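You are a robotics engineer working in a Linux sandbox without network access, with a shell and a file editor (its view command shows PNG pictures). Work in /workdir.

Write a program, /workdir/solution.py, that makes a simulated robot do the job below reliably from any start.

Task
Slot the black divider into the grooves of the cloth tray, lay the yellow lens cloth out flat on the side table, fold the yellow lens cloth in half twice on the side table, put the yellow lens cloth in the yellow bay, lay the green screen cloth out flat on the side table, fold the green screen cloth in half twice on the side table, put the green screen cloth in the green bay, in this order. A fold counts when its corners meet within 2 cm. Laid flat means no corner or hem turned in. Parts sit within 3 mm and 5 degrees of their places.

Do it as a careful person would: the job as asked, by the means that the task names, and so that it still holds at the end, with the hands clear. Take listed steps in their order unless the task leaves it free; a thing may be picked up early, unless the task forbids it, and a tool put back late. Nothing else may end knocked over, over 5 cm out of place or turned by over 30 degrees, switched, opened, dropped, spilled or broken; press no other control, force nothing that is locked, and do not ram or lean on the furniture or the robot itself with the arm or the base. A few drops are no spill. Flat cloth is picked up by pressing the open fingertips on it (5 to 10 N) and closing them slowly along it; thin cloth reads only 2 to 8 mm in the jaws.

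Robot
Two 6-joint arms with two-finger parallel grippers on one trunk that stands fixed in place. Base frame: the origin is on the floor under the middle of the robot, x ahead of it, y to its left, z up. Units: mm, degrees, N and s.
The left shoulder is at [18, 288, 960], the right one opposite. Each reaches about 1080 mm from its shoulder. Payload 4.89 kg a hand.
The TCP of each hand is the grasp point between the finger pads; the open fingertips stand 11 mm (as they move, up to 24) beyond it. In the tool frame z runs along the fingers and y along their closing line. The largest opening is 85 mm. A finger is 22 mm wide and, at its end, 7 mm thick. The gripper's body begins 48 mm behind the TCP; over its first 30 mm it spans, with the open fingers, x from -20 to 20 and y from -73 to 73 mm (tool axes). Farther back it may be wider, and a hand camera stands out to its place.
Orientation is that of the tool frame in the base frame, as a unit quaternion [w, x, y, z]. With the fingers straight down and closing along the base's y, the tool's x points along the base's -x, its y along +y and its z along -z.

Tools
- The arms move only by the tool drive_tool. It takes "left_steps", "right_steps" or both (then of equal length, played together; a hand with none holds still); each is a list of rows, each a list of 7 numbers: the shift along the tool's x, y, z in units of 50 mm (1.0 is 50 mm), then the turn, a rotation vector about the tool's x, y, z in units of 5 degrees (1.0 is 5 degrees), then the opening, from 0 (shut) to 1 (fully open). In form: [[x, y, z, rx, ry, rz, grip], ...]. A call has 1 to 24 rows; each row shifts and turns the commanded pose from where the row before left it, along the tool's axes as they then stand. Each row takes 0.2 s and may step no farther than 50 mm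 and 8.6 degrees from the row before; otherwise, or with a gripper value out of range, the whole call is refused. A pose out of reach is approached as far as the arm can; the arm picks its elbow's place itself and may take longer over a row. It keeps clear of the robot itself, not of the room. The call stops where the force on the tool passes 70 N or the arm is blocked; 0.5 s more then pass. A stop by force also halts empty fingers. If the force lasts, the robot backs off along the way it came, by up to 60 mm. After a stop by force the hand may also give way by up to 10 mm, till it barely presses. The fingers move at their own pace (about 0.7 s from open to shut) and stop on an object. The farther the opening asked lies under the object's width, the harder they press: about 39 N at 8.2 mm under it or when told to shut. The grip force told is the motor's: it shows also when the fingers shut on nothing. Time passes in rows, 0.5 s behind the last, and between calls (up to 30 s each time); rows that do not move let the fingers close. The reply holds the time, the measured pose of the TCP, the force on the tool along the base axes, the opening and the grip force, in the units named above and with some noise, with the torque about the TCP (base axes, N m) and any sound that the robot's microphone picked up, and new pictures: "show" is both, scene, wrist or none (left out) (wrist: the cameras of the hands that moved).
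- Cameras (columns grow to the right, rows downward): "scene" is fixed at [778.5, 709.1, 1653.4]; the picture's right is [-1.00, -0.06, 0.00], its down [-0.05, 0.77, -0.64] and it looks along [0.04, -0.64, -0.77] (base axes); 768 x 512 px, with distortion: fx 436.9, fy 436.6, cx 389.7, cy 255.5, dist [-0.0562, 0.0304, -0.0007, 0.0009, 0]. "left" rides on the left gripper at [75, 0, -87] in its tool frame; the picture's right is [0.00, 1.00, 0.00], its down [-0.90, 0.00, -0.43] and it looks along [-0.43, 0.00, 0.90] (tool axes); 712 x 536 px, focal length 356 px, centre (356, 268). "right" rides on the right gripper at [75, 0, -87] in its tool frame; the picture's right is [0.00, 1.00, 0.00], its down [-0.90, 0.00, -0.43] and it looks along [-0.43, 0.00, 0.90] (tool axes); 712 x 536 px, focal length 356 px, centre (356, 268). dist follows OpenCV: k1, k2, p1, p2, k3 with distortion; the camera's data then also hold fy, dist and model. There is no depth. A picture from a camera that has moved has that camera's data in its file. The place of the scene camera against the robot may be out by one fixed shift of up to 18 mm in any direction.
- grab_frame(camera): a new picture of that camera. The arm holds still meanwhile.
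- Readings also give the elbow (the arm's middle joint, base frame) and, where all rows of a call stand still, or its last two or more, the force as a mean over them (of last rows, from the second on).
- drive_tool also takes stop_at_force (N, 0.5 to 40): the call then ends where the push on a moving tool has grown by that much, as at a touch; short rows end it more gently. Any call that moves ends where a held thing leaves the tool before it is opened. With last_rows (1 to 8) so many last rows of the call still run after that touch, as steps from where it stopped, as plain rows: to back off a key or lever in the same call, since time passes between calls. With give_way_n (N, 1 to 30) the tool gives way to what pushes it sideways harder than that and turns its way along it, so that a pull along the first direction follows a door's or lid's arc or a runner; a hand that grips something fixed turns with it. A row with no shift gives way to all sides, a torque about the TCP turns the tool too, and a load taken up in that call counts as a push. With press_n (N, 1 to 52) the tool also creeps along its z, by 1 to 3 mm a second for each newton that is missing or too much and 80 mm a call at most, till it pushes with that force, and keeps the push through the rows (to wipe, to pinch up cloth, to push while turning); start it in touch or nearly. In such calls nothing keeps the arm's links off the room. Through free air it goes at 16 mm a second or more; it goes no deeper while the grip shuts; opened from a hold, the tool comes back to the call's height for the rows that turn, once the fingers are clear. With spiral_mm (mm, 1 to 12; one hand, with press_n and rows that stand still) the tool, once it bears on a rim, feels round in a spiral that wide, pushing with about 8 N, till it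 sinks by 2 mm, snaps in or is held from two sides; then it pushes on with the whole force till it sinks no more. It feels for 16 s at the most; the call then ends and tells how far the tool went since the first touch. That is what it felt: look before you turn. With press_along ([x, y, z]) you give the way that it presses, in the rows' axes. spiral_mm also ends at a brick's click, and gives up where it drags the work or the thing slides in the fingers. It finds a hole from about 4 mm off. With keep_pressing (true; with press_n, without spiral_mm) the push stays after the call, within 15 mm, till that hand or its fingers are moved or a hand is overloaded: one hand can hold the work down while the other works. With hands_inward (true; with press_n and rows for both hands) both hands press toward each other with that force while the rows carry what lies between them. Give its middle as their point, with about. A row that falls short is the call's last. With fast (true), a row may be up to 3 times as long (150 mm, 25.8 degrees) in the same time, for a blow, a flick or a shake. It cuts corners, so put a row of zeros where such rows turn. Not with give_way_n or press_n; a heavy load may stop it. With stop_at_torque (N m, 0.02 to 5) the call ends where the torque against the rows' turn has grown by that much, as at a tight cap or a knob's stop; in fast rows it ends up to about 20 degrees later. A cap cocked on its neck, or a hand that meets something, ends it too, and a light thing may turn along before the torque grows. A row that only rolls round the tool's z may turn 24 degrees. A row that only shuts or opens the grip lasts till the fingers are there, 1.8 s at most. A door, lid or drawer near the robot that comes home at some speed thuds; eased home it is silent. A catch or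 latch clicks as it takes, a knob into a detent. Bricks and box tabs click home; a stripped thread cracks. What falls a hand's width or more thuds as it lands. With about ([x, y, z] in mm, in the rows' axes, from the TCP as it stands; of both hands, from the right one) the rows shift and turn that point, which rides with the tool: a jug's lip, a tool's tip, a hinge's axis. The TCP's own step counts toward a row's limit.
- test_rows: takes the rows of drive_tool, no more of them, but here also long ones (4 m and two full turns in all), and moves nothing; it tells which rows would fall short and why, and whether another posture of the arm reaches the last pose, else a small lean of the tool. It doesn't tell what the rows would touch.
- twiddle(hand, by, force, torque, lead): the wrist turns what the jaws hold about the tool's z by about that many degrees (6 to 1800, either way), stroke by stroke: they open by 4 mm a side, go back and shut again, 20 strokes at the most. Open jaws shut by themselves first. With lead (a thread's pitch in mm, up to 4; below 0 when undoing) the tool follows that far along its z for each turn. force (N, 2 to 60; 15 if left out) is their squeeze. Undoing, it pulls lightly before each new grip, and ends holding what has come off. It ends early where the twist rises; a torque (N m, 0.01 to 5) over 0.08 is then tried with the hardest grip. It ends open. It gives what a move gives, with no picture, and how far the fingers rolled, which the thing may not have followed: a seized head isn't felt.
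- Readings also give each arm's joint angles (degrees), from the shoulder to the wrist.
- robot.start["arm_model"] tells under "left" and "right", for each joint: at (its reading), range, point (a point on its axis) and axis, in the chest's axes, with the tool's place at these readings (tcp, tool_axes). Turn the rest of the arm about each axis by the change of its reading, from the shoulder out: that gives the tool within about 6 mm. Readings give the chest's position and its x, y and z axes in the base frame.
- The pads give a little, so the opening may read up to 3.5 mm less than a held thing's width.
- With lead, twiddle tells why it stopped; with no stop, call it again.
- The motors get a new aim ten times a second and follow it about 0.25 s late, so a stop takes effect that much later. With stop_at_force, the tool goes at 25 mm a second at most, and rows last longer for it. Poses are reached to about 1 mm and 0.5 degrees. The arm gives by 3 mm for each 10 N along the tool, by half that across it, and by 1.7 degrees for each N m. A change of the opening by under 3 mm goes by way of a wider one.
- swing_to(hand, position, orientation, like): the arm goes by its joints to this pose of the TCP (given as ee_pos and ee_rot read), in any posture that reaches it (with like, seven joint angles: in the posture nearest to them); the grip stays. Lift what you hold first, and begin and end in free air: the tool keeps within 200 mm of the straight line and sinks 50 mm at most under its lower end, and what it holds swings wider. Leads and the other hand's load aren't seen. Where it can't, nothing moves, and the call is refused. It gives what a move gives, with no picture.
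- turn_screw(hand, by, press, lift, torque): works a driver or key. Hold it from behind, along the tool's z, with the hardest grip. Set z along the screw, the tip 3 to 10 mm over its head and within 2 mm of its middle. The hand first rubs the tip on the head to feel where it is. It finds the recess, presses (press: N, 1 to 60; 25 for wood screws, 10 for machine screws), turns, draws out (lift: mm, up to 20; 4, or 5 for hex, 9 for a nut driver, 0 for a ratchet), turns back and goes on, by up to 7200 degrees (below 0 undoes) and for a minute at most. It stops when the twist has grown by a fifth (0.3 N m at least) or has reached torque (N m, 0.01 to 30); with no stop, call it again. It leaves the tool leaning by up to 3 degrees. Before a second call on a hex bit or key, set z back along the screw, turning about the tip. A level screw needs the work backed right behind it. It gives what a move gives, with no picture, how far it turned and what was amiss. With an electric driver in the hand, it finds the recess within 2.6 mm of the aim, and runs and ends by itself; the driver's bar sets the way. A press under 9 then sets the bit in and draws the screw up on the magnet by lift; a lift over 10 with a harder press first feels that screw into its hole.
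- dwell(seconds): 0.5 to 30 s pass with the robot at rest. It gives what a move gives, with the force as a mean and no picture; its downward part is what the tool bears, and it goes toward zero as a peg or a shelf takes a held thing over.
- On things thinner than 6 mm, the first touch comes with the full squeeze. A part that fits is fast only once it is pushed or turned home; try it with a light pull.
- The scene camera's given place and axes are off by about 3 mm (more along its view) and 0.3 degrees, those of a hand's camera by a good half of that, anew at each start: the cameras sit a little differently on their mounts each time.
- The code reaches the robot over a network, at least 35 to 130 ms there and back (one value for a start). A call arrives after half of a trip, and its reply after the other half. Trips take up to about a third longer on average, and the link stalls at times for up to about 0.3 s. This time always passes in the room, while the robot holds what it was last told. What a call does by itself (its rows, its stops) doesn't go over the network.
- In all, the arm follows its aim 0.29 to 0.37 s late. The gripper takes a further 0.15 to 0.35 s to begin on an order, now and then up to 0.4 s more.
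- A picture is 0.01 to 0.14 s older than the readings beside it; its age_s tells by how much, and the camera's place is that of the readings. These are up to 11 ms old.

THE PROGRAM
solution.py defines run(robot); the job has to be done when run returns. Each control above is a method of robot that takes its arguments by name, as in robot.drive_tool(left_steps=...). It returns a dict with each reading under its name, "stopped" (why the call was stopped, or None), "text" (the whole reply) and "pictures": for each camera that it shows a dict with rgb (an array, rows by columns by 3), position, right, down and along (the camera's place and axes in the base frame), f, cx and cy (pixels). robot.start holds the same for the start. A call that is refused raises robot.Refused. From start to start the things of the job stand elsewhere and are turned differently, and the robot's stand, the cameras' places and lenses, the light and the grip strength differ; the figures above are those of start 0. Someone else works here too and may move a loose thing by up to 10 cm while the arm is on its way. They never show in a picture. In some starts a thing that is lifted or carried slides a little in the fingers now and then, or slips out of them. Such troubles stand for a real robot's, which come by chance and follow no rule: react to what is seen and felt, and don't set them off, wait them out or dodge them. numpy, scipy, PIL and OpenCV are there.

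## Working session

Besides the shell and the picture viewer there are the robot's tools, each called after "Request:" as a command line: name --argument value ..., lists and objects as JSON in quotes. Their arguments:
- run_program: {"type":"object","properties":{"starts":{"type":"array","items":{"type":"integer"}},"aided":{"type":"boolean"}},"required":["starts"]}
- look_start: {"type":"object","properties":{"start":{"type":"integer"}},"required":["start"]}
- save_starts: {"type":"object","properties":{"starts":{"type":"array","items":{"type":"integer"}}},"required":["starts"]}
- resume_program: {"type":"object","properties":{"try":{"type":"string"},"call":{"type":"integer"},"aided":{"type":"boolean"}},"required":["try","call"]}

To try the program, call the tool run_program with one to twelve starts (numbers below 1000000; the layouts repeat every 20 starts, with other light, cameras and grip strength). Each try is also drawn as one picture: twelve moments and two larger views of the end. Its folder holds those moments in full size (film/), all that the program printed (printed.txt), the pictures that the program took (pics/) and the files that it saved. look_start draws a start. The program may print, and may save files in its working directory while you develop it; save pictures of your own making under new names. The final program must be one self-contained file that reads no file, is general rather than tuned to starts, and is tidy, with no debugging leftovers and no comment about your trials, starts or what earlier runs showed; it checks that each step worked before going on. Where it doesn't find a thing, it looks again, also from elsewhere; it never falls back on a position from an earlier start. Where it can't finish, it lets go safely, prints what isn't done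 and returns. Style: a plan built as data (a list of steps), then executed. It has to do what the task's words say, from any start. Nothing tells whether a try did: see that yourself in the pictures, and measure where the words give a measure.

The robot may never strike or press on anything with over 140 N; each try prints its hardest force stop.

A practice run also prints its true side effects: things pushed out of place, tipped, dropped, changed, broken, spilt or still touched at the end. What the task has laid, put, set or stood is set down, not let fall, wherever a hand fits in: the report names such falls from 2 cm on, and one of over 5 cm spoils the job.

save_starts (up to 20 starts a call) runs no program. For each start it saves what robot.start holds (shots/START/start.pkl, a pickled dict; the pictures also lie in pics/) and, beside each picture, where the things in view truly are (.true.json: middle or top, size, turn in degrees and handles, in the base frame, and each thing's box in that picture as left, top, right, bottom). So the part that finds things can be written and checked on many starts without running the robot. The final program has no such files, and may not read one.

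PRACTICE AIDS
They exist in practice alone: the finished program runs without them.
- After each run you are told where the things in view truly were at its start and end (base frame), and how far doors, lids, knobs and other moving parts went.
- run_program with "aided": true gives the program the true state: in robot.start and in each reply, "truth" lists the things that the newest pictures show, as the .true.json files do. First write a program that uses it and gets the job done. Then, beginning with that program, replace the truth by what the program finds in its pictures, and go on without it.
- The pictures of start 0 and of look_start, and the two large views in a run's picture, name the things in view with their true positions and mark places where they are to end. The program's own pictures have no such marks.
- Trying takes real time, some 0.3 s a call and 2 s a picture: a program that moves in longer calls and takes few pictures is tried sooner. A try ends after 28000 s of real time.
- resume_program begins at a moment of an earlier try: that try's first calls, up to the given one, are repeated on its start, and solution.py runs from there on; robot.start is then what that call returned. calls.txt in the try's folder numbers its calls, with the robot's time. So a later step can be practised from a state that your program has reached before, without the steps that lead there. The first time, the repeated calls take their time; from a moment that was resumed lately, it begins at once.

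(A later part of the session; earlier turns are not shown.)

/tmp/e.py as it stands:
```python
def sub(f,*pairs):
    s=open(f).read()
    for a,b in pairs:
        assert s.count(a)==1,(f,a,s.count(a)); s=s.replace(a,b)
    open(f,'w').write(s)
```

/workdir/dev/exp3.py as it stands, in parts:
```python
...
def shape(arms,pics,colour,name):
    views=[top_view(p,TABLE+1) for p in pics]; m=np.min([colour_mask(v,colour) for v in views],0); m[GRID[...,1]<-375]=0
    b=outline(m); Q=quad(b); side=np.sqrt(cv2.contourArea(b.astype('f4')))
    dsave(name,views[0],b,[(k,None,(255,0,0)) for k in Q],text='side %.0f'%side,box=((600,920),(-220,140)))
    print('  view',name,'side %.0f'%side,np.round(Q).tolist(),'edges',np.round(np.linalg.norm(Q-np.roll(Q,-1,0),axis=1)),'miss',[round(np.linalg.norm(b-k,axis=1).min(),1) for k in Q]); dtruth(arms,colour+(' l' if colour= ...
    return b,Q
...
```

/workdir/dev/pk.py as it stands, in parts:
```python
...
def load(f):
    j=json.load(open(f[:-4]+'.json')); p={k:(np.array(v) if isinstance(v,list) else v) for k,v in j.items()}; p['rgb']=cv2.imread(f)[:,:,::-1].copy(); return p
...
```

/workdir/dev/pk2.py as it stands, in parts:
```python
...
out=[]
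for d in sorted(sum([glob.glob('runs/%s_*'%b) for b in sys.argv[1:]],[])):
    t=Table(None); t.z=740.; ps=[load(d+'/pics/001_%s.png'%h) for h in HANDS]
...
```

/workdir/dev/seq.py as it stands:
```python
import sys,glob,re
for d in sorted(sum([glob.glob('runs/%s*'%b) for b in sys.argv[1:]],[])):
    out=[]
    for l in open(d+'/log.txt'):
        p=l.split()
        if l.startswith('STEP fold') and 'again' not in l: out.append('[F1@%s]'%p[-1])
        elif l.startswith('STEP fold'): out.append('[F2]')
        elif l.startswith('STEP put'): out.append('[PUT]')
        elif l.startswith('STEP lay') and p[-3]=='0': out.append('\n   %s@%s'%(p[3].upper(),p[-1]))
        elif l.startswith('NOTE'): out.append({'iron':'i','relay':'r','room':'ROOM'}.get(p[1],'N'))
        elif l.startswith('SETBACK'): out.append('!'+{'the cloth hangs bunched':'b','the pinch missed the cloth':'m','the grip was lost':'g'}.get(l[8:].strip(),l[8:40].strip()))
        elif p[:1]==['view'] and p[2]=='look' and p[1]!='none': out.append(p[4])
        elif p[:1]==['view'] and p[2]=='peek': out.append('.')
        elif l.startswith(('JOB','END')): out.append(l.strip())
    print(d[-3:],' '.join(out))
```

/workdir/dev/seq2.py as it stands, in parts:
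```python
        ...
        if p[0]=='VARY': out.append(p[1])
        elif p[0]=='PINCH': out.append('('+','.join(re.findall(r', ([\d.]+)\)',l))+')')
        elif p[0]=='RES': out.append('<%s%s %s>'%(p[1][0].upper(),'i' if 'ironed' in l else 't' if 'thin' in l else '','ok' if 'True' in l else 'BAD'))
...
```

```bash
cd /workdir; ls /tmp/e.py; ls runs | tail -14; ls runs/032_start868 | head -20; ls runs/032_start868 | wc -l; python dev/seq.py 032 2>&1 | cut -c1-620
```

```text
/tmp/e.py
030_start867
031_start858
032_start868
032_start869
032_start870
032_start871
032_start872
032_start873
032_start874
032_start875
032_start876
032_start877
032_start878
032_start879
calls.txt
d04_edger_868.jpg
d05_look_868.png
d06_peek_868.png
d07_look_868.png
d08_half_868.png
d09_half_868.png
d10_quarter_868.png
d11_quarter_868.png
d12_peek_868.png
d13_scoopr_868.jpg
d14_clampr_868.jpg
d15_hang_868.jpg
d16_bay_868.jpg
d17_look_868.png
d18_peek_868.png
d19_peek_868.png
d20_look_868.png
d21_peek_868.png
d22_peek_868.png
42
868 
   PLATE@15 !the divider could not be gripped !the divider could not be gripped 
   YELLOW@232 127 . N 238 [F1@284] N [F2] [PUT] . 
   GREEN@410 138 . . N 148 . . N 169 . . N 224 r 238 i 238 i 238 [F1@709] N !the green cloth is not in view !the green cloth is not in view !the green cloth is not in view !the green cloth is not in view !the green cloth is not in view !the green cloth is not in view !the green cloth is not in view JOB 4 clk 977 real 2272 END 4 clk 1002 real 2302
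869 
   PLATE@15 !an arm fell short !g 
   YELLOW@285 125 !m 125 . . N 228 r 241 i 242 [F1@431] N [F2] N N 127 !m 127 . !b 142 . . N 239 i 240 r 238 i 238 r 242 i 241 [F1@740] [F2] N N [PUT] . 119 . . N 239 i 239 i 239 r 237 i 238 i 239 r 241 [F1@1125] N 157 . . N 170 . . N 122 . . . N 241 i 242 [F1@1458] N [F2] N [PUT] . 
   GREEN@1603 137 !m 138 . . N 152 . . N 228 JOB 4 clk 1796 real 4710 END 4 clk 1822 real 4755
870 
   PLATE@15 !g !the divider could not be gripped 
   YELLOW@231 125 . N 237 i 238 i 237 [F1@305] [F2] N N 125 . . N 186 . . N 167 . . . N 239 i 239 [F1@672] N 167 . . N 191 . . N 238 i 238 [F1@885] N 169 . . . N 144 . . N 230 r 240 i 240 [F1@1153] [F2] N N 125 . . . . N 157 . . . N 143 . . N 237 JOB 7 clk 1544 real 4614 END 7 clk 1569 real 4664
871 
   PLATE@15 !an arm fell short !an arm was stopped: stopped in r !the divider could not be gripped 
   YELLOW@235 125 . !g 144 . . N 236 i 237 i 238 r 242 i 241 [F1@439] N [F2] [PUT] . 
   GREEN@559 130 . . N 162 . . N 161 . N 215 r 237 [F1@805] [F2] N [PUT] . JOB 0 clk 927 real 2543 
   GREEN@927 109 . . N 205 r 215 . . N 233 r 238 [F1@1184] [F2] [PUT] . END 0 clk 1321 real 3588
872 
   PLATE@14 !the divider could not be gripped 
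   YELLOW@201 126 !m 125 . !b 133 . !g 144 . . N 239 i 238 [F1@390] N [F2] [PUT] . 
   GREEN@515 134 . . N 169 . . N 192 . . N 163 . . N 221 r 235 [F1@874] N [F2] N [PUT] . JOB 0 clk 1010 real 2762 
   GREEN@1010 115 . . N 205 . . N 236 [F1@1219] N 166 . . . N 182 . . N 163 . . N 209 r 235 i 234 i 235 r 234 END 4 clk 1634 real 4724
873 
   PLATE@15 
   YELLOW@162 124 !m 124 . . N 240 r 241 [F1@286] N [F2] N N 123 . . N 240 i 241 [F1@467] N [F2] [PUT] . 
   GREEN@593 130 . !b 124 . . N 218 . . N 156 . . N 238 [F1@869] N [F2] [PUT] . 103 . . . . . . N 236 i 236 [F1@1288] N 172 . . N 222 r 218 . . N 240 i 239 i 240 r 237 r 219 . . N 238 JOB 4 clk 1674 real 4789 END 4 clk 1699 real 4823
874 
   PLATE@15 !an arm fell short !g 
   YELLOW@291 123 . . N 242 [F1@378] N [F2] N N 116 . . N 167 . . N 176 . . N 237 [F1@730] N 174 . . N 190 . . N 237 i 238 i 238 [F1@961] N 164 . . N 189 . . N 239 i 239 i 240 [F1@1194] [F2] [PUT] . 
   GREEN@1307 131 . . . . N 239 [F1@1449] [F2] 121 . . N 170 JOB 4 clk 1590 real 4693 END 4 clk 1616 real 4735
875 
   PLATE@14 
   YELLOW@190 124 !m 125 . N 240 [F1@259] N [F2] N [PUT] . 
   GREEN@390 132 . . N 160 . . . . N 232 i 232 i 234 r 239 [F1@654] !g 151 N !an arm was stopped: stopped in r 151 . N 210 . . N 182 . . . N 152 . . N 240 i 241 [F1@1030] [F2] N N 121 !m 121 . . . N 179 . . N 237 i 238 [F1@1314] N [F2] [PUT] . JOB 0 clk 1437 real 4091 END 0 clk 1461 real 4123
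876 
   PLATE@14 !an arm fell short !g !g 
   YELLOW@317 125 !m 126 . . . N 240 [F1@434] N [F2] N [PUT] . 51 . . . . . . !no two neighbouring corners were 139 . . N . N 203 . . N 241 [F1@961] N 174 N !m 173 . . . N 176 . . N 148 . . . . N 206 . . N 240 [F1@1426] N [F2] N N [PUT] . JOB 4 clk 1570 real 4609 END 4 clk 1595 real 4636
877 
   PLATE@14 
   YELLOW@157 123 !g 152 . . N 239 i 238 [F1@279] N 175 . . . N 142 . . N 238 i 238 [F1@516] N 150 N 172 . N 217 r 216 . . N 239 r 239 i 239 i 239 r 238 i 238 i 238 r 241 [F1@858] [F2] N N 126 . . N 237 [F1@1011] [F2] N N 124 . . . . . N 146 . . N 235 i 236 i 236 . . N 235 i 234 [F1@1440] N 175 . . N 190 JOB 8 clk 1555 real 4684 END 8 clk 1578 real 4718
878 
   PLATE@14 
   YELLOW@155 125 . N 237 r 242 i 243 [F1@242] 172 N 184 r 181 . . N 241 r 242 [F1@429] N [F2] N N 122 . . N 240 i 240 i 241 [F1@624] N [F2] N [PUT] . 
   GREEN@752 133 . . N 240 i 240 [F1@846] N [F2] [PUT] . JOB 0 clk 965 real 2468 
   GREEN@965 114 . . N 239 [F1@1090] !g 162 . . N 119 . . . . . . !no two neighbouring corners were 170 . . N 142 . . N 241 i 236 i 235 [F1@1573] !g 146 END 4 clk 1636 real 4679
879 
   PLATE@14 
   YELLOW@159 125 !m 124 . . N . N 192 . . N 174 . N 238 i 239 i 174 . . N 239 i 240 i 237 r 240 i 240 i 241 r 241 i 241 i 241 r 242 [F1@662] N 173 N !m 172 . . . N 195 . . . . . N 219 . . N 228 r 238 i 239 i 238 r 240 i 240 [F1@1177] N 173 N 241 [F1@1248] N [F2] [PUT] . 
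   GREEN@1376 136 . . N 221 . . N 231 i 232 i 233 r 240 i 239 [F1@1612] N JOB 2 clk 1652 real 4622 END 2 clk 1675 real 4667
```

```bash
cd /workdir; grep -n "" runs/032_start868/log.txt | awk -F: '/STEP fold the green cloth in half 0/{f=1} f' | head -48 | cut -c1-250; ls runs/032_start868 | tail -24
```

```text
400:STEP fold the green cloth in half 0 clk 709
401:#282 t1770 clk 712.5 L[9] [853, 49, 768] e1 F[-0.6, 0.2, 0.7] g37.8 R[9] [857, -176, 768] e1 F[0.3, -0.3, 0.4] g38.5
402:#283 t1772 clk 713.9 L[3] [854, 49, 764] e4 F[-1.8, 1.5, 7.8] g38.3 R[3] [857, -175, 763] e4 F[-2.3, -2.5, 7.9] g38.9
403:#284 t1785 clk 717.0 L[12] [841, 35, 765] e20 F[1.0, 2.0, 8.6] g1.5 R[12] [845, -163, 765] e18 F[1.8, -1.3, 7.6] g1.3
404:#285 t1790 clk 718.3 L[3] [840, 34, 782] e4 F[0.6, 0.2, -1.7] g1.5 R[3] [844, -162, 782] e4 F[-0.2, -0.2, 0.2] g1.3
405:PINCH fold_toward [('l', 1.5, 1.5), ('r', 1.3, 1.3)]
406:#286 t1805 clk 722.3 L[16] [654, 32, 814] e1 F[-0.4, 0.7, -0.5] g1.5 R[16] [660, -162, 813] e1 F[-0.2, 0.4, -1.2] g1.3
407:  slid [-3.1  2. ]
408:  slid [ 6.2 -2. ]
409:#287 t1812 clk 724.2 L[4] [636, 30, 774] e1 F[-0.2, 1.6, -0.6] g1.5 R[4] [647, -162, 773] e1 F[0.5, -1.2, 0.7] g1.3
410:#288 t1819 clk 725.5 L[3] [636, 30, 768] e5 F[-0.1, -0.3, 4.6] g1.5 R[3] [647, -163, 768] e5 F[0.6, -0.3, 1.3] g1.3
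411:#289 t1834 clk 728.6 L[12] [620, 45, 763] e23 F[0.2, -1.5, 4.7] g45.1 R[12] [632, -178, 765] e23 F[0.8, 1.5, 4.4] g44.6
412:#290 t1839 clk 730.2 L[4] [620, 45, 822] e2 F[-0.1, -0.7, 0.4] g44.7 R[4] [632, -179, 822] e3 F[-0.5, 0.2, -0.2] g44.4
413:#291 t1845 clk 734.7 L[19] [621, 278, 1024] e2 F[-1.5, -0.2, -0.3] g44.7 R[19] [709, -60, 925] e2 F[0.5, 0.6, -0.2] g85.0
414:  view d30 half side 171 sides [122, 247, 118, 239] miss [1.6, 3.4, 0.4, 3.6] stray 4.3 crease 1.3 13.2 mid [672.0, -51.0] flaws [0.0, 0.8, np.float64(0.9), np.float64(13.6)]
415:NOTE half iron
416:#292 t1852 clk 739.5 L[19] [638, 30, 773] e2 F[-0.3, -0.2, -0.5] g0.1 R[19] [659, -133, 771] e1 F[-0.4, 0.9, 0.3] g0.2
417:#293 t1857 clk 740.9 R[3] [659, -133, 766] e6 F[-1.6, -0.5, 4.3] g0.2 L[3] [638, 30, 766] e6 F[0.3, 0.1, 0.7] g0.1
418:#294 t1871 clk 744.0 R[12] [638, -158, 764] e33 F[0.5, -0.1, 0.3] g64.6 L[12] [613, 50, 760] e34 F[-0.2, -0.9, 1.8] g64.4
419:#295 t1876 clk 745.6 L[4] [613, 50, 819] e1 F[0.8, 0.0, 0.6] g63.7 R[4] [637, -158, 825] e1 F[-0.3, -0.9, -0.3] g64.6
420:#296 t1896 clk 751.0 L[19] [620, 278, 1025] e2 F[0.7, 0.2, 0.4] g63.7 R[19] [711, -60, 923] e2 F[0.6, -0.5, 0.0] g85.2
421:  view none half
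422:#297 t1901 clk 753.7 L[8] [751, 50, 1073] e1 F[0.3, 0.2, -0.4] g85.3 R[8] [750, -172, 1074] e1 F[0.1, -0.5, 0.6] g85.2
423:#298 t1907 clk 757.0 L[6] [691, 190, 1155] e1 F[0.5, 0.9, -0.1] g85.3 R[6] [691, -191, 1154] e1 F[0.1, 0.6, 0.3] g85.2
424:#299 t1912 clk 759.2 L[6] [759, 321, 1172] e2 F[0.5, 0.2, -0.8] g85.3 R[6] [760, -320, 1174] e1 F[0.4, -0.6, 0.9] g85.2
425:#300 t1916 clk 761.9 L[8] [641, 120, 1135] e1 F[-0.5, -0.3, 0.5] g85.3 R[8] [640, -120, 1136] e2 F[0.0, -0.3, -0.8] g85.2
426:#301 t1920 clk 764.0 L[6] [720, 249, 1214] e1 F[0.1, -0.8, -0.5] g85.3 R[6] [720, -250, 1213] e1 F[-0.6, 0.2, -0.7] g85.2
427:  view none look
428:STEP lay the green cloth out flat 6 clk 764
429:#302 t1924 clk 766.6 L[8] [752, 49, 1073] e1 F[0.5, 0.4, 0.1] g85.3 R[8] [751, -171, 1073] e1 F[0.3, 0.1, 0.2] g85.2
430:#303 t1928 clk 769.1 L[6] [690, 190, 1155] e1 F[-0.5, 0.4, -0.3] g85.3 R[6] [691, -190, 1155] e1 F[0.5, 0.6, 0.3] g85.2
431:#304 t1932 clk 771.3 L[6] [760, 320, 1174] e0 F[0.4, -0.4, -0.5] g85.3 R[6] [759, -321, 1173] e2 F[0.5, 0.9, -0.4] g85.2
432:#305 t1936 clk 773.9 L[8] [640, 120, 1134] e0 F[0.0, -0.7, 0.3] g85.3 R[8] [641, -120, 1133] e1 F[0.2, 1.4, -0.7] g85.2
433:#306 t1940 clk 776.1 L[6] [721, 251, 1212] e2 F[-0.2, 0.0, -0.1] g85.3 R[6] [720, -250, 1215] e1 F[0.0, 0.5, 0.0] g85.2
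434:  view none look
435:#307 t1944 clk 779.7 L[13] [619, 278, 1024] e1 F[0.0, 0.3, -0.3] g85.3 R[13] [821, -433, 929] e1 F[-0.1, 0.2, 0.5] g85.2
436:SETBACK the green cloth is not in view
437:#308 t1948 clk 783.3 L[13] [751, 50, 1075] e1 F[0.9, 0.6, -0.5] g85.3 R[13] [751, -169, 1073] e2 F[-0.2, 0.1, -0.4] g85.2
438:#309 t1952 clk 785.7 L[6] [690, 189, 1154] e1 F[-0.6, 0.3, 0.7] g85.3 R[6] [690, -191, 1154] e1 F[0.3, -0.2, 0.0] g85.2
439:#310 t1956 clk 787.9 L[6] [760, 320, 1174] e0 F[0.5, -0.1, 0.7] g85.3 R[6] [760, -320, 1173] e1 F[0.0, -0.7, -0.6] g85.2
440:#311 t1960 clk 790.5 L[8] [641, 119, 1135] e2 F[0.2, 0.4, 0.2] g85.3 R[8] [640, -120, 1135] e1 F[-0.2, 0.9, 0.8] g85.2
441:#312 t1963 clk 792.7 L[6] [720, 252, 1214] e2 F[0.6, -0.6, 0.9] g85.3 R[6] [720, -250, 1214] e1 F[-0.2, -0.5, -0.8] g85.2
442:  view none look
443:STEP lay the green cloth out flat 7 clk 793
444:#313 t1968 clk 795.3 L[8] [751, 48, 1073] e2 F[0.8, 0.1, 0.1] g85.3 R[8] [751, -171, 1074] e1 F[-0.4, 0.5, 0.0] g85.2
445:#314 t1971 clk 797.7 L[6] [692, 190, 1154] e2 F[-0.9, -0.4, 0.5] g85.3 R[6] [690, -190, 1154] e0 F[0.3, 0.3, -0.1] g85.2
446:#315 t1975 clk 799.9 L[6] [760, 321, 1174] e1 F[-0.2, 0.7, -0.8] g85.3 R[6] [760, -320, 1174] e0 F[0.0, 0.4, 0.4] g85.2
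447:#316 t1979 clk 802.5 L[8] [639, 120, 1133] e2 F[0.5, 0.3, -0.3] g85.3 R[8] [640, -118, 1135] e2 F[0.1, -0.6, 0.1] g85.2
d21_peek_868.png
d22_peek_868.png
d23_look_868.png
d24_peek_868.png
d25_peek_868.png
d26_look_868.png
d27_look_868.png
d28_look_868.png
d29_look_868.png
d30_half_868.png
film.png
log.txt
printed.txt
solution.py
v07_look.pkl
v08_half.pkl
v09_half.pkl
v10_quarter.pkl
v11_quarter.pkl
v16_bay.pkl
v27_look.pkl
v28_look.pkl
v29_look.pkl
v30_half.pkl
```

```bash
cd /workdir; grep -B9 -A3 "an arm was stopped" runs/032_start871/log.txt | cut -c1-260; echo; grep -B14 -A3 "an arm was stopped" runs/032_start875/log.txt | cut -c1-300; echo; for s in 869 874 876; do grep -B6 "an arm fell short" runs/032_start$s/log.txt | cut -c1-200; echo; done
```

```text
FIT 2.73 [659.5, -1.6, 740.3, 90.0, -0.0, -0.0]
#24 t90 clk 66.5 R[7] [661, -2, 776] e1 F[-0.2, -0.6, -0.2] g58.5
#25 t93 clk 68.6 R[7] [660, -1, 760] e7 F[0.4, -0.5, 0.6] g58.5 STOP stopped in row 7 (right hand): the force on the tool changed by as muc
#26 t95 clk 70.1 R[4] [660, -1, 759] e7 F[-1.4, -0.5, 6.5] g59.2
#27 t97 clk 72.5 R[6] [660, -1, 762] e9 F[-1.7, -1.1, 7.1] g46.3
#28 t101 clk 74.6 R[7] [659, -2, 846] e3 F[-0.1, 0.2, 0.0] g46.3
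#29 t104 clk 77.0 R[12] [620, 160, 838] e61 F[-0.2, 0.4, -0.1] g46.3 || right hand out of reach, approached as far as the arm can: row 8 (row 8: the arm would meet the other arm; short by 13.0 mm and 0.0 degrees)
SETBACK an arm fell short
#30 t108 clk 79.2 L[25] [630, 276, 1056] e33 F[1.8, -0.3, 0.7] g85.2 R[25] [664, 152, 988] e333 F[1.6, -3.2, -1.7] g46.3 STOP stopped in row 9 (left hand): the force on the tool passed its limit a || stops so far: 1, the hardest at 87 N
SETBACK an arm was stopped: stopped in row 9 (left hand): the force on the tool passed its limit at 87 N (the readings are from after the stop) (hand on the other arm); the commanded pose is now the measured one
#31 t121 clk 83.2 L[16] [619, 279, 1026] e4 F[0.5, 0.2, -0.1] g85.2 R[16] [818, -427, 927] e4 F[0.4, 0.1, 0.4] g85.5 || heard: thud stops so far: 1, the hardest at 87 N
  tray [ 819.5 -454.6] -0.31 [323.  153.1 323.  156.5]
  seated line at -3.5 contrast 0.97

#268 t1755 clk 675.6 L[31] [621, 277, 1025] e2 F[0.0, -0.7, -0.3] g60.1 R[31] [741, -21, 974] e179 F[0.5, -0.2, 0.1] g1.6
#269 t1762 clk 677.7 L[31] [621, 277, 1025] e2 F[-0.6, 0.7, -0.5] g60.1 R[31] [743, -133, 834] e1 F[0.2, 0.0, -0.2] g1.6
#270 t1772 clk 681.7 R[16] [743, -152, 777] e2 F[0.1, 0.0, -0.4] g1.6
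#271 t1777 clk 683.0 R[1] [742, -152, 777] e2 F[-0.2, 0.6, 0.3] g21.7
#272 t1780 clk 684.4 R[3] [743, -152, 792] e1 F[0.1, 0.7, -0.2] g21.7
#273 t1781 clk 685.9 R[4] [742, -152, 847] e1 F[0.1, -0.4, -0.2] g60.9
#274 t1785 clk 689.1 R[12] [712, -62, 924] e1 F[-0.4, -0.5, 0.4] g85.1
  view d29 half side 150 sides [216, 160, 221, 122] miss [17.4, 7.9, 43.6, 13.9] stray 19.4 crease 6.2 12.1 mid [728.0, -43.0] flaws [np.float64(3.2), np.float64(4.0), np.float64(6.2), np.float64(8.2)]
#275 t1790 clk 691.9 L[9] [754, 46, 1072] e2 F[-0.3, -0.1, 0.6] g84.8 R[9] [754, -174, 1074] e1 F[0.5, 0.1, 0.0] g85.1
  view d30 look side 151 sides [218, 155, 237, 115] miss [15.6, 2.0, 44.7, 22.3] stray 20.3 crease 6.4 12.4 mid [728.0, -44.0] flaws [np.float64(1.4), np.float64(3.0), 3.6, np.float64(9.7)]
STEP lay the green cloth out flat 5 clk 692
NOTE undo
VARY U0
#276 t1796 clk 697.1 L[24] [729, -65, 880] e123 F[1.5, 1.0, -0.3] g40.0 R[24] [703, -173, 880] e114 F[-0.9, 1.4, 0.4] g40.1 STOP stopped in row 20 (left hand): the force on the tool passed its limit  || left hand out of reach, approached as far as the arm can: row 20 (row 20: the arm would meet the 
SETBACK an arm was stopped: stopped in row 20 (left hand): the force on the tool passed its limit at 85 N (the readings are from after the stop) (hand on the other arm); the commanded pose is now the measured one
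#277 t1802 clk 701.6 L[19] [751, 44, 1077] e6 F[0.5, -0.4, -0.2] g85.3 R[19] [761, -172, 1071] e7 F[0.2, 0.4, -0.1] g85.4 || stops so far: 1, the hardest at 85 N
  view d31 look side 151 sides [218, 156, 240, 112] miss [15.0, 2.0, 45.8, 23.1] stray 21.0 crease 6.5 12.3 mid [728.0, -44.0] flaws [np.float64(1.2), np.float64(3.3), 3.5, np.float64(9.9)]
STEP lay the green cloth out flat 6 clk 702

#28 t102 clk 77.8 R[7] [663, -33, 847] e2 F[0.8, -0.7, -0.2] g46.0
#29 t107 clk 81.0 R[12] [614, -207, 778] e1 F[0.1, 0.9, 0.0] g46.0
#30 t111 clk 83.0 R[6] [615, -208, 762] e6 F[-0.4, -0.2, 1.3] g46.0 STOP stopped in row 6 (right hand): the force on the tool changed by as muc
#31 t112 clk 84.5 R[1] [615, -208, 762] e6 F[0.1, -0.3, -0.6] g60.1
#32 t113 clk 85.9 R[3] [613, -209, 834] e1 F[-0.5, -0.4, -0.9] g60.1
#33 t116 clk 88.7 R[15] [517, -207, 817] e89 F[-0.3, 0.7, -0.1] g40.3 || right hand out of reach, approached as far as the arm can: row 10 (row 10: joint 4 at its end (1 is at the shoulder); short by 
SETBACK an arm fell short

#35 t129 clk 94.3 R[7] [656, -60, 845] e4 F[0.0, -0.7, -0.4] g46.0
#36 t133 clk 97.5 R[12] [614, -232, 778] e2 F[-0.6, 0.2, 1.0] g46.0
#37 t136 clk 99.5 R[6] [615, -235, 762] e6 F[-0.6, -0.8, 0.3] g46.0 STOP stopped in row 6 (right hand): the force on the tool changed by as muc
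#38 t138 clk 101.0 R[1] [614, -235, 762] e6 F[0.6, 0.8, -0.2] g59.9
#39 t139 clk 102.4 R[3] [614, -231, 834] e2 F[0.2, -0.1, -0.3] g59.9
#40 t141 clk 105.1 R[15] [519, -233, 820] e89 F[0.0, -0.4, 0.1] g39.7 || right hand out of reach, approached as far as the arm can: row 9 (row 9: joint 4 at its end (1 is at the shoulder); short by 4.
SETBACK an arm fell short

#28 t108 clk 75.8 R[7] [663, -36, 847] e3 F[0.1, -0.5, -0.6] g46.2
#29 t113 clk 79.0 R[12] [611, -211, 777] e1 F[-0.4, -0.4, 0.9] g46.2
#30 t116 clk 81.0 R[6] [612, -211, 762] e6 F[-0.3, 0.4, 0.1] g46.2 STOP stopped in row 6 (right hand): the force on the tool changed by as muc
#31 t117 clk 82.4 R[1] [612, -211, 762] e6 F[0.1, -0.3, -0.7] g59.8
#32 t119 clk 83.8 R[3] [611, -212, 834] e1 F[-0.1, -0.1, -0.2] g59.8
#33 t121 clk 86.5 R[15] [514, -209, 818] e90 F[-0.4, -0.2, -0.6] g40.2 || right hand out of reach, approached as far as the arm can: row 10 (row 10: joint 4 at its end (1 is at the shoulder); short by
SETBACK an arm fell short
```

```bash
cd /workdir; python - <<'EOF'
import cv2,numpy as np,pickle
a=cv2.resize(cv2.imread('runs/032_start868/d30_half_868.png'),None,fx=2.4,fy=2.4)
p=pickle.load(open('runs/032_start868/v30_half.pkl','rb'))['pictures'][0]['rgb'][::-1,::-1,::-1]
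h=max(a.shape[0],p.shape[0]); pad=lambda i:np.pad(i,((0,h-i.shape[0]),(0,0),(0,0)))
cv2.imwrite('/tmp/a.png',np.hstack([pad(a),pad(p)]))
EOF
ls runs/032_start868/pics runs/032_start868/film 2>&1 | head; for s in 028_start835 028_start842 027_start835; do ls -d runs/$s 2>/dev/null; done; for s in runs/*_start835 runs/*_start842; do grep -B14 -m1 "view none" $s/log.txt | cut -c1-190; echo; done
```

```text
ls: cannot access 'runs/032_start868/pics': No such file or directory
ls: cannot access 'runs/032_start868/film': No such file or directory
runs/028_start835
runs/028_start842
STEP fold the yellow cloth in half 3 clk 1010
#394 t2542 clk 1013.5 L[9] [866, 39, 766] e4 F[0.3, -0.2, 0.2] g46.7 R[9] [858, -186, 768] e2 F[1.1, 0.6, -0.5] g45.9
#395 t2544 clk 1014.8 L[3] [866, 39, 763] e6 F[-1.4, 3.1, 5.9] g47.1 R[3] [859, -186, 763] e5 F[-0.8, -2.2, 7.3] g47.0
#396 t2552 clk 1017.9 L[12] [850, 23, 765] e21 F[1.2, 0.7, 6.3] g2.2 R[12] [843, -169, 765] e25 F[0.7, -1.1, 7.0] g2.1
#397 t2555 clk 1019.2 L[3] [849, 23, 781] e4 F[-0.1, 0.4, -1.0] g2.2 R[3] [841, -168, 781] e5 F[0.3, 0.3, 1.4] g2.1
PINCH fold_toward [('l', 2.2, 2.2), ('r', 2.1, 2.1)]
#398 t2568 clk 1023.1 L[16] [679, 21, 813] e2 F[0.6, 0.3, 0.6] g2.2 R[16] [668, -167, 815] e3 F[-0.6, -0.5, 0.5] g2.1
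  slid [-1.9  2.3]
  slid [-0.9  2. ]
VARY F2
#399 t2578 clk 1026.3 L[11] [645, 37, 769] e2 F[-0.4, 0.0, 0.0] g2.2 R[11] [631, -180, 769] e2 F[-1.0, 0.6, 0.1] g2.1
#400 t2584 clk 1028.2 L[1] [645, 37, 769] e1 F[-0.1, -0.4, -0.3] g14.3 R[1] [631, -180, 769] e2 F[-0.3, -0.2, 0.3] g14.1
#401 t2595 clk 1030.5 L[7] [619, 68, 840] e2 F[-0.3, -0.8, -0.1] g14.3 R[7] [603, -207, 838] e2 F[0.3, 0.8, 1.0] g14.1
#402 t2614 clk 1035.2 L[20] [618, 275, 1021] e3 F[0.1, -0.3, -0.6] g14.3 R[20] [709, -66, 925] e1 F[-0.2, 0.4, -0.4] g85.2
  view none half

STEP fold the green cloth in half 2 clk 829
#315 t2029 clk 831.9 L[9] [842, 47, 770] e2 F[0.0, 0.5, -0.1] g46.2 R[9] [852, -172, 767] e3 F[-0.8, -0.3, 0.3] g46.2
#316 t2031 clk 833.2 L[3] [843, 46, 763] e6 F[-0.4, 1.6, 3.5] g46.2 R[3] [852, -172, 762] e6 F[0.5, -1.5, 7.4] g46.2
#317 t2040 clk 836.3 L[12] [827, 29, 765] e23 F[0.9, 0.6, 5.9] g2.6 R[12] [836, -158, 765] e22 F[1.5, -1.1, 6.9] g2.9
#318 t2046 clk 837.6 L[3] [827, 30, 783] e3 F[-0.4, 1.0, -0.5] g2.6 R[3] [835, -156, 780] e5 F[1.0, -0.2, -0.2] g2.9
PINCH fold_toward [('l', 2.6, 2.6), ('r', 2.9, 2.9)]
#319 t2058 clk 841.7 L[16] [658, 20, 813] e2 F[-0.1, -0.3, -0.3] g2.6 R[16] [657, -165, 815] e1 F[0.2, 0.0, -0.8] g2.9
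  slid [-4.5  1.8]
  slid [ 0.2 -5.3]
VARY F0
#320 t2068 clk 844.6 L[9] [623, 30, 773] e1 F[0.6, -0.3, -0.1] g2.6 R[9] [626, -180, 774] e1 F[0.1, -1.0, 1.1] g2.9
#321 t2072 clk 845.9 L[1] [622, 30, 773] e1 F[-0.3, 0.1, -0.3] g14.0 R[1] [626, -180, 773] e1 F[-0.1, 0.2, -0.3] g14.5
#322 t2080 clk 848.0 L[6] [597, 55, 842] e1 F[0.5, -0.1, 0.4] g14.0 R[6] [602, -206, 844] e1 F[-0.9, -0.8, -0.2] g14.5
#323 t2092 clk 852.5 L[19] [620, 277, 1025] e1 F[-0.2, -0.1, 0.1] g14.0 R[19] [710, -63, 923] e2 F[-1.0, 0.4, 0.4] g85.2
  view none half
```

View /tmp/a.png

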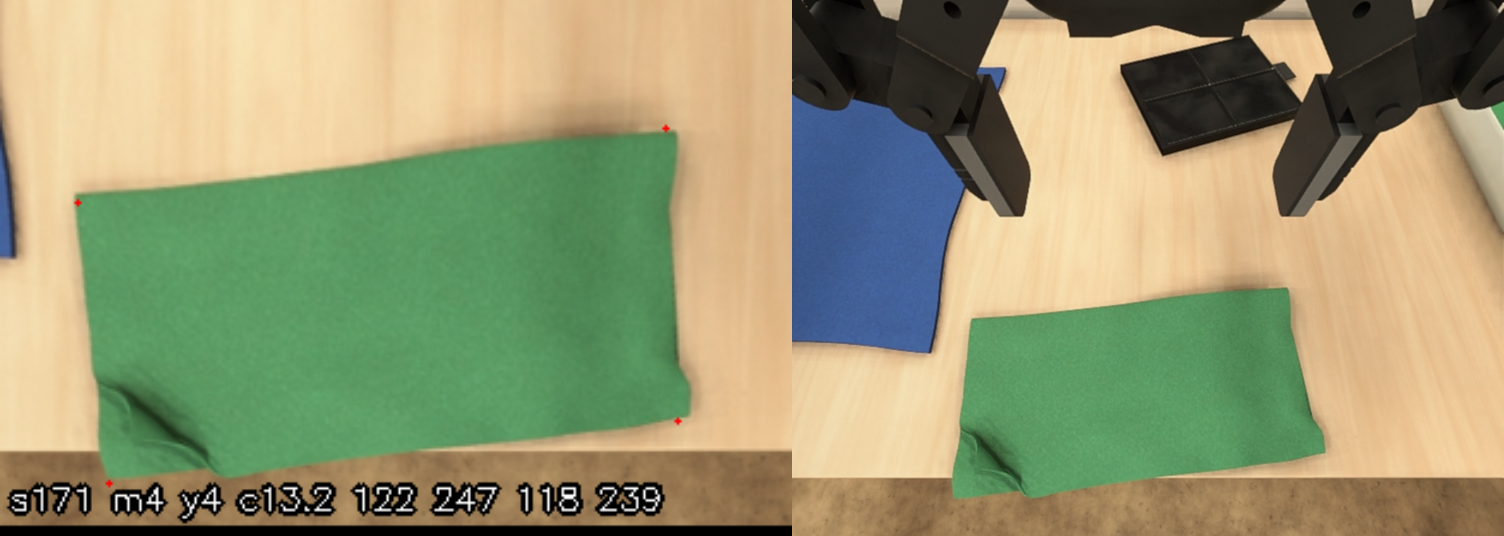

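```bash
cd /workdir; cat > dev/t33.py <<'EOF'
import sys,glob,re,cv2,numpy as np
# t33.py batch half|quarter ok|bad|all out : first and last view after each fold
kind=sys.argv[2]; items=[]
for d in sorted(glob.glob('runs/%s_*'%sys.argv[1])):
    L=open(d+'/log.txt').read().split('\n')
    idx=[i for i,l in enumerate(L) if l.startswith('STEP')]+[len(L)]
    for a,b in zip(idx,idx[1:]):
        if not L[a].startswith('STEP fold') or (('again' in L[a])!=(kind=='quarter')): continue
        seg=L[a:b]; nxt=L[b] if b<len(L) else ''
        ok=('again' in nxt) if kind=='half' else ('put the' in nxt)
        fs=[glob.glob(d+'/%s_%s*'%(l.split()[1],kind))[0] for l in seg if l.startswith('  view d') and l.split()[2]==kind]
        tag=' '.join(x[5:] for x in seg if x.startswith('VARY'))+' '+' '.join(g for l in seg if l.startswith('PINCH') for g in re.findall(r', ([\d.]+)\)',l))
        tag+=' '+' '.join('%.0f,%.0f'%tuple(map(float,l.split('[')[1].strip(' ]').split())) for l in seg if l.startswith('  slid'))
        if fs and sys.argv[3] in('all','ok' if ok else 'bad'): items.append((tag.strip(),d[-3:],ok,fs,any('iron' in l for l in seg)))
if kind=='quarter': items.sort()
ims=[]
for t,s,ok,fs,ir in items:
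    row=[]
    for k,f in enumerate((fs[0],fs[-1])):
        im=cv2.imread(f); im=(im[10:,10:320] if kind=='half' else im[20:,120:330]).copy()
        cv2.putText(im,('%s %s'%(s,f.split('/')[-1][:3])+(' ironed' if ir else '')) if k else t,(4,14),0,.45,(0,110,0) if ok else (0,0,200),1); row.append(im)
    ims.append(np.pad(np.hstack(row),((0,2),(0,4),(0,0))))
n=3 if kind=='half' else 4; ims+=[ims[0]*0]*(-len(ims)%n)
cv2.imwrite(sys.argv[4],np.vstack([np.hstack(ims[i:i+n]) for i in range(0,len(ims),n)]))
EOF
python dev/t33.py 032 half bad /tmp/a.png; python dev/t33.py 032 quarter all /tmp/b.png
```

```text
(no output)
```

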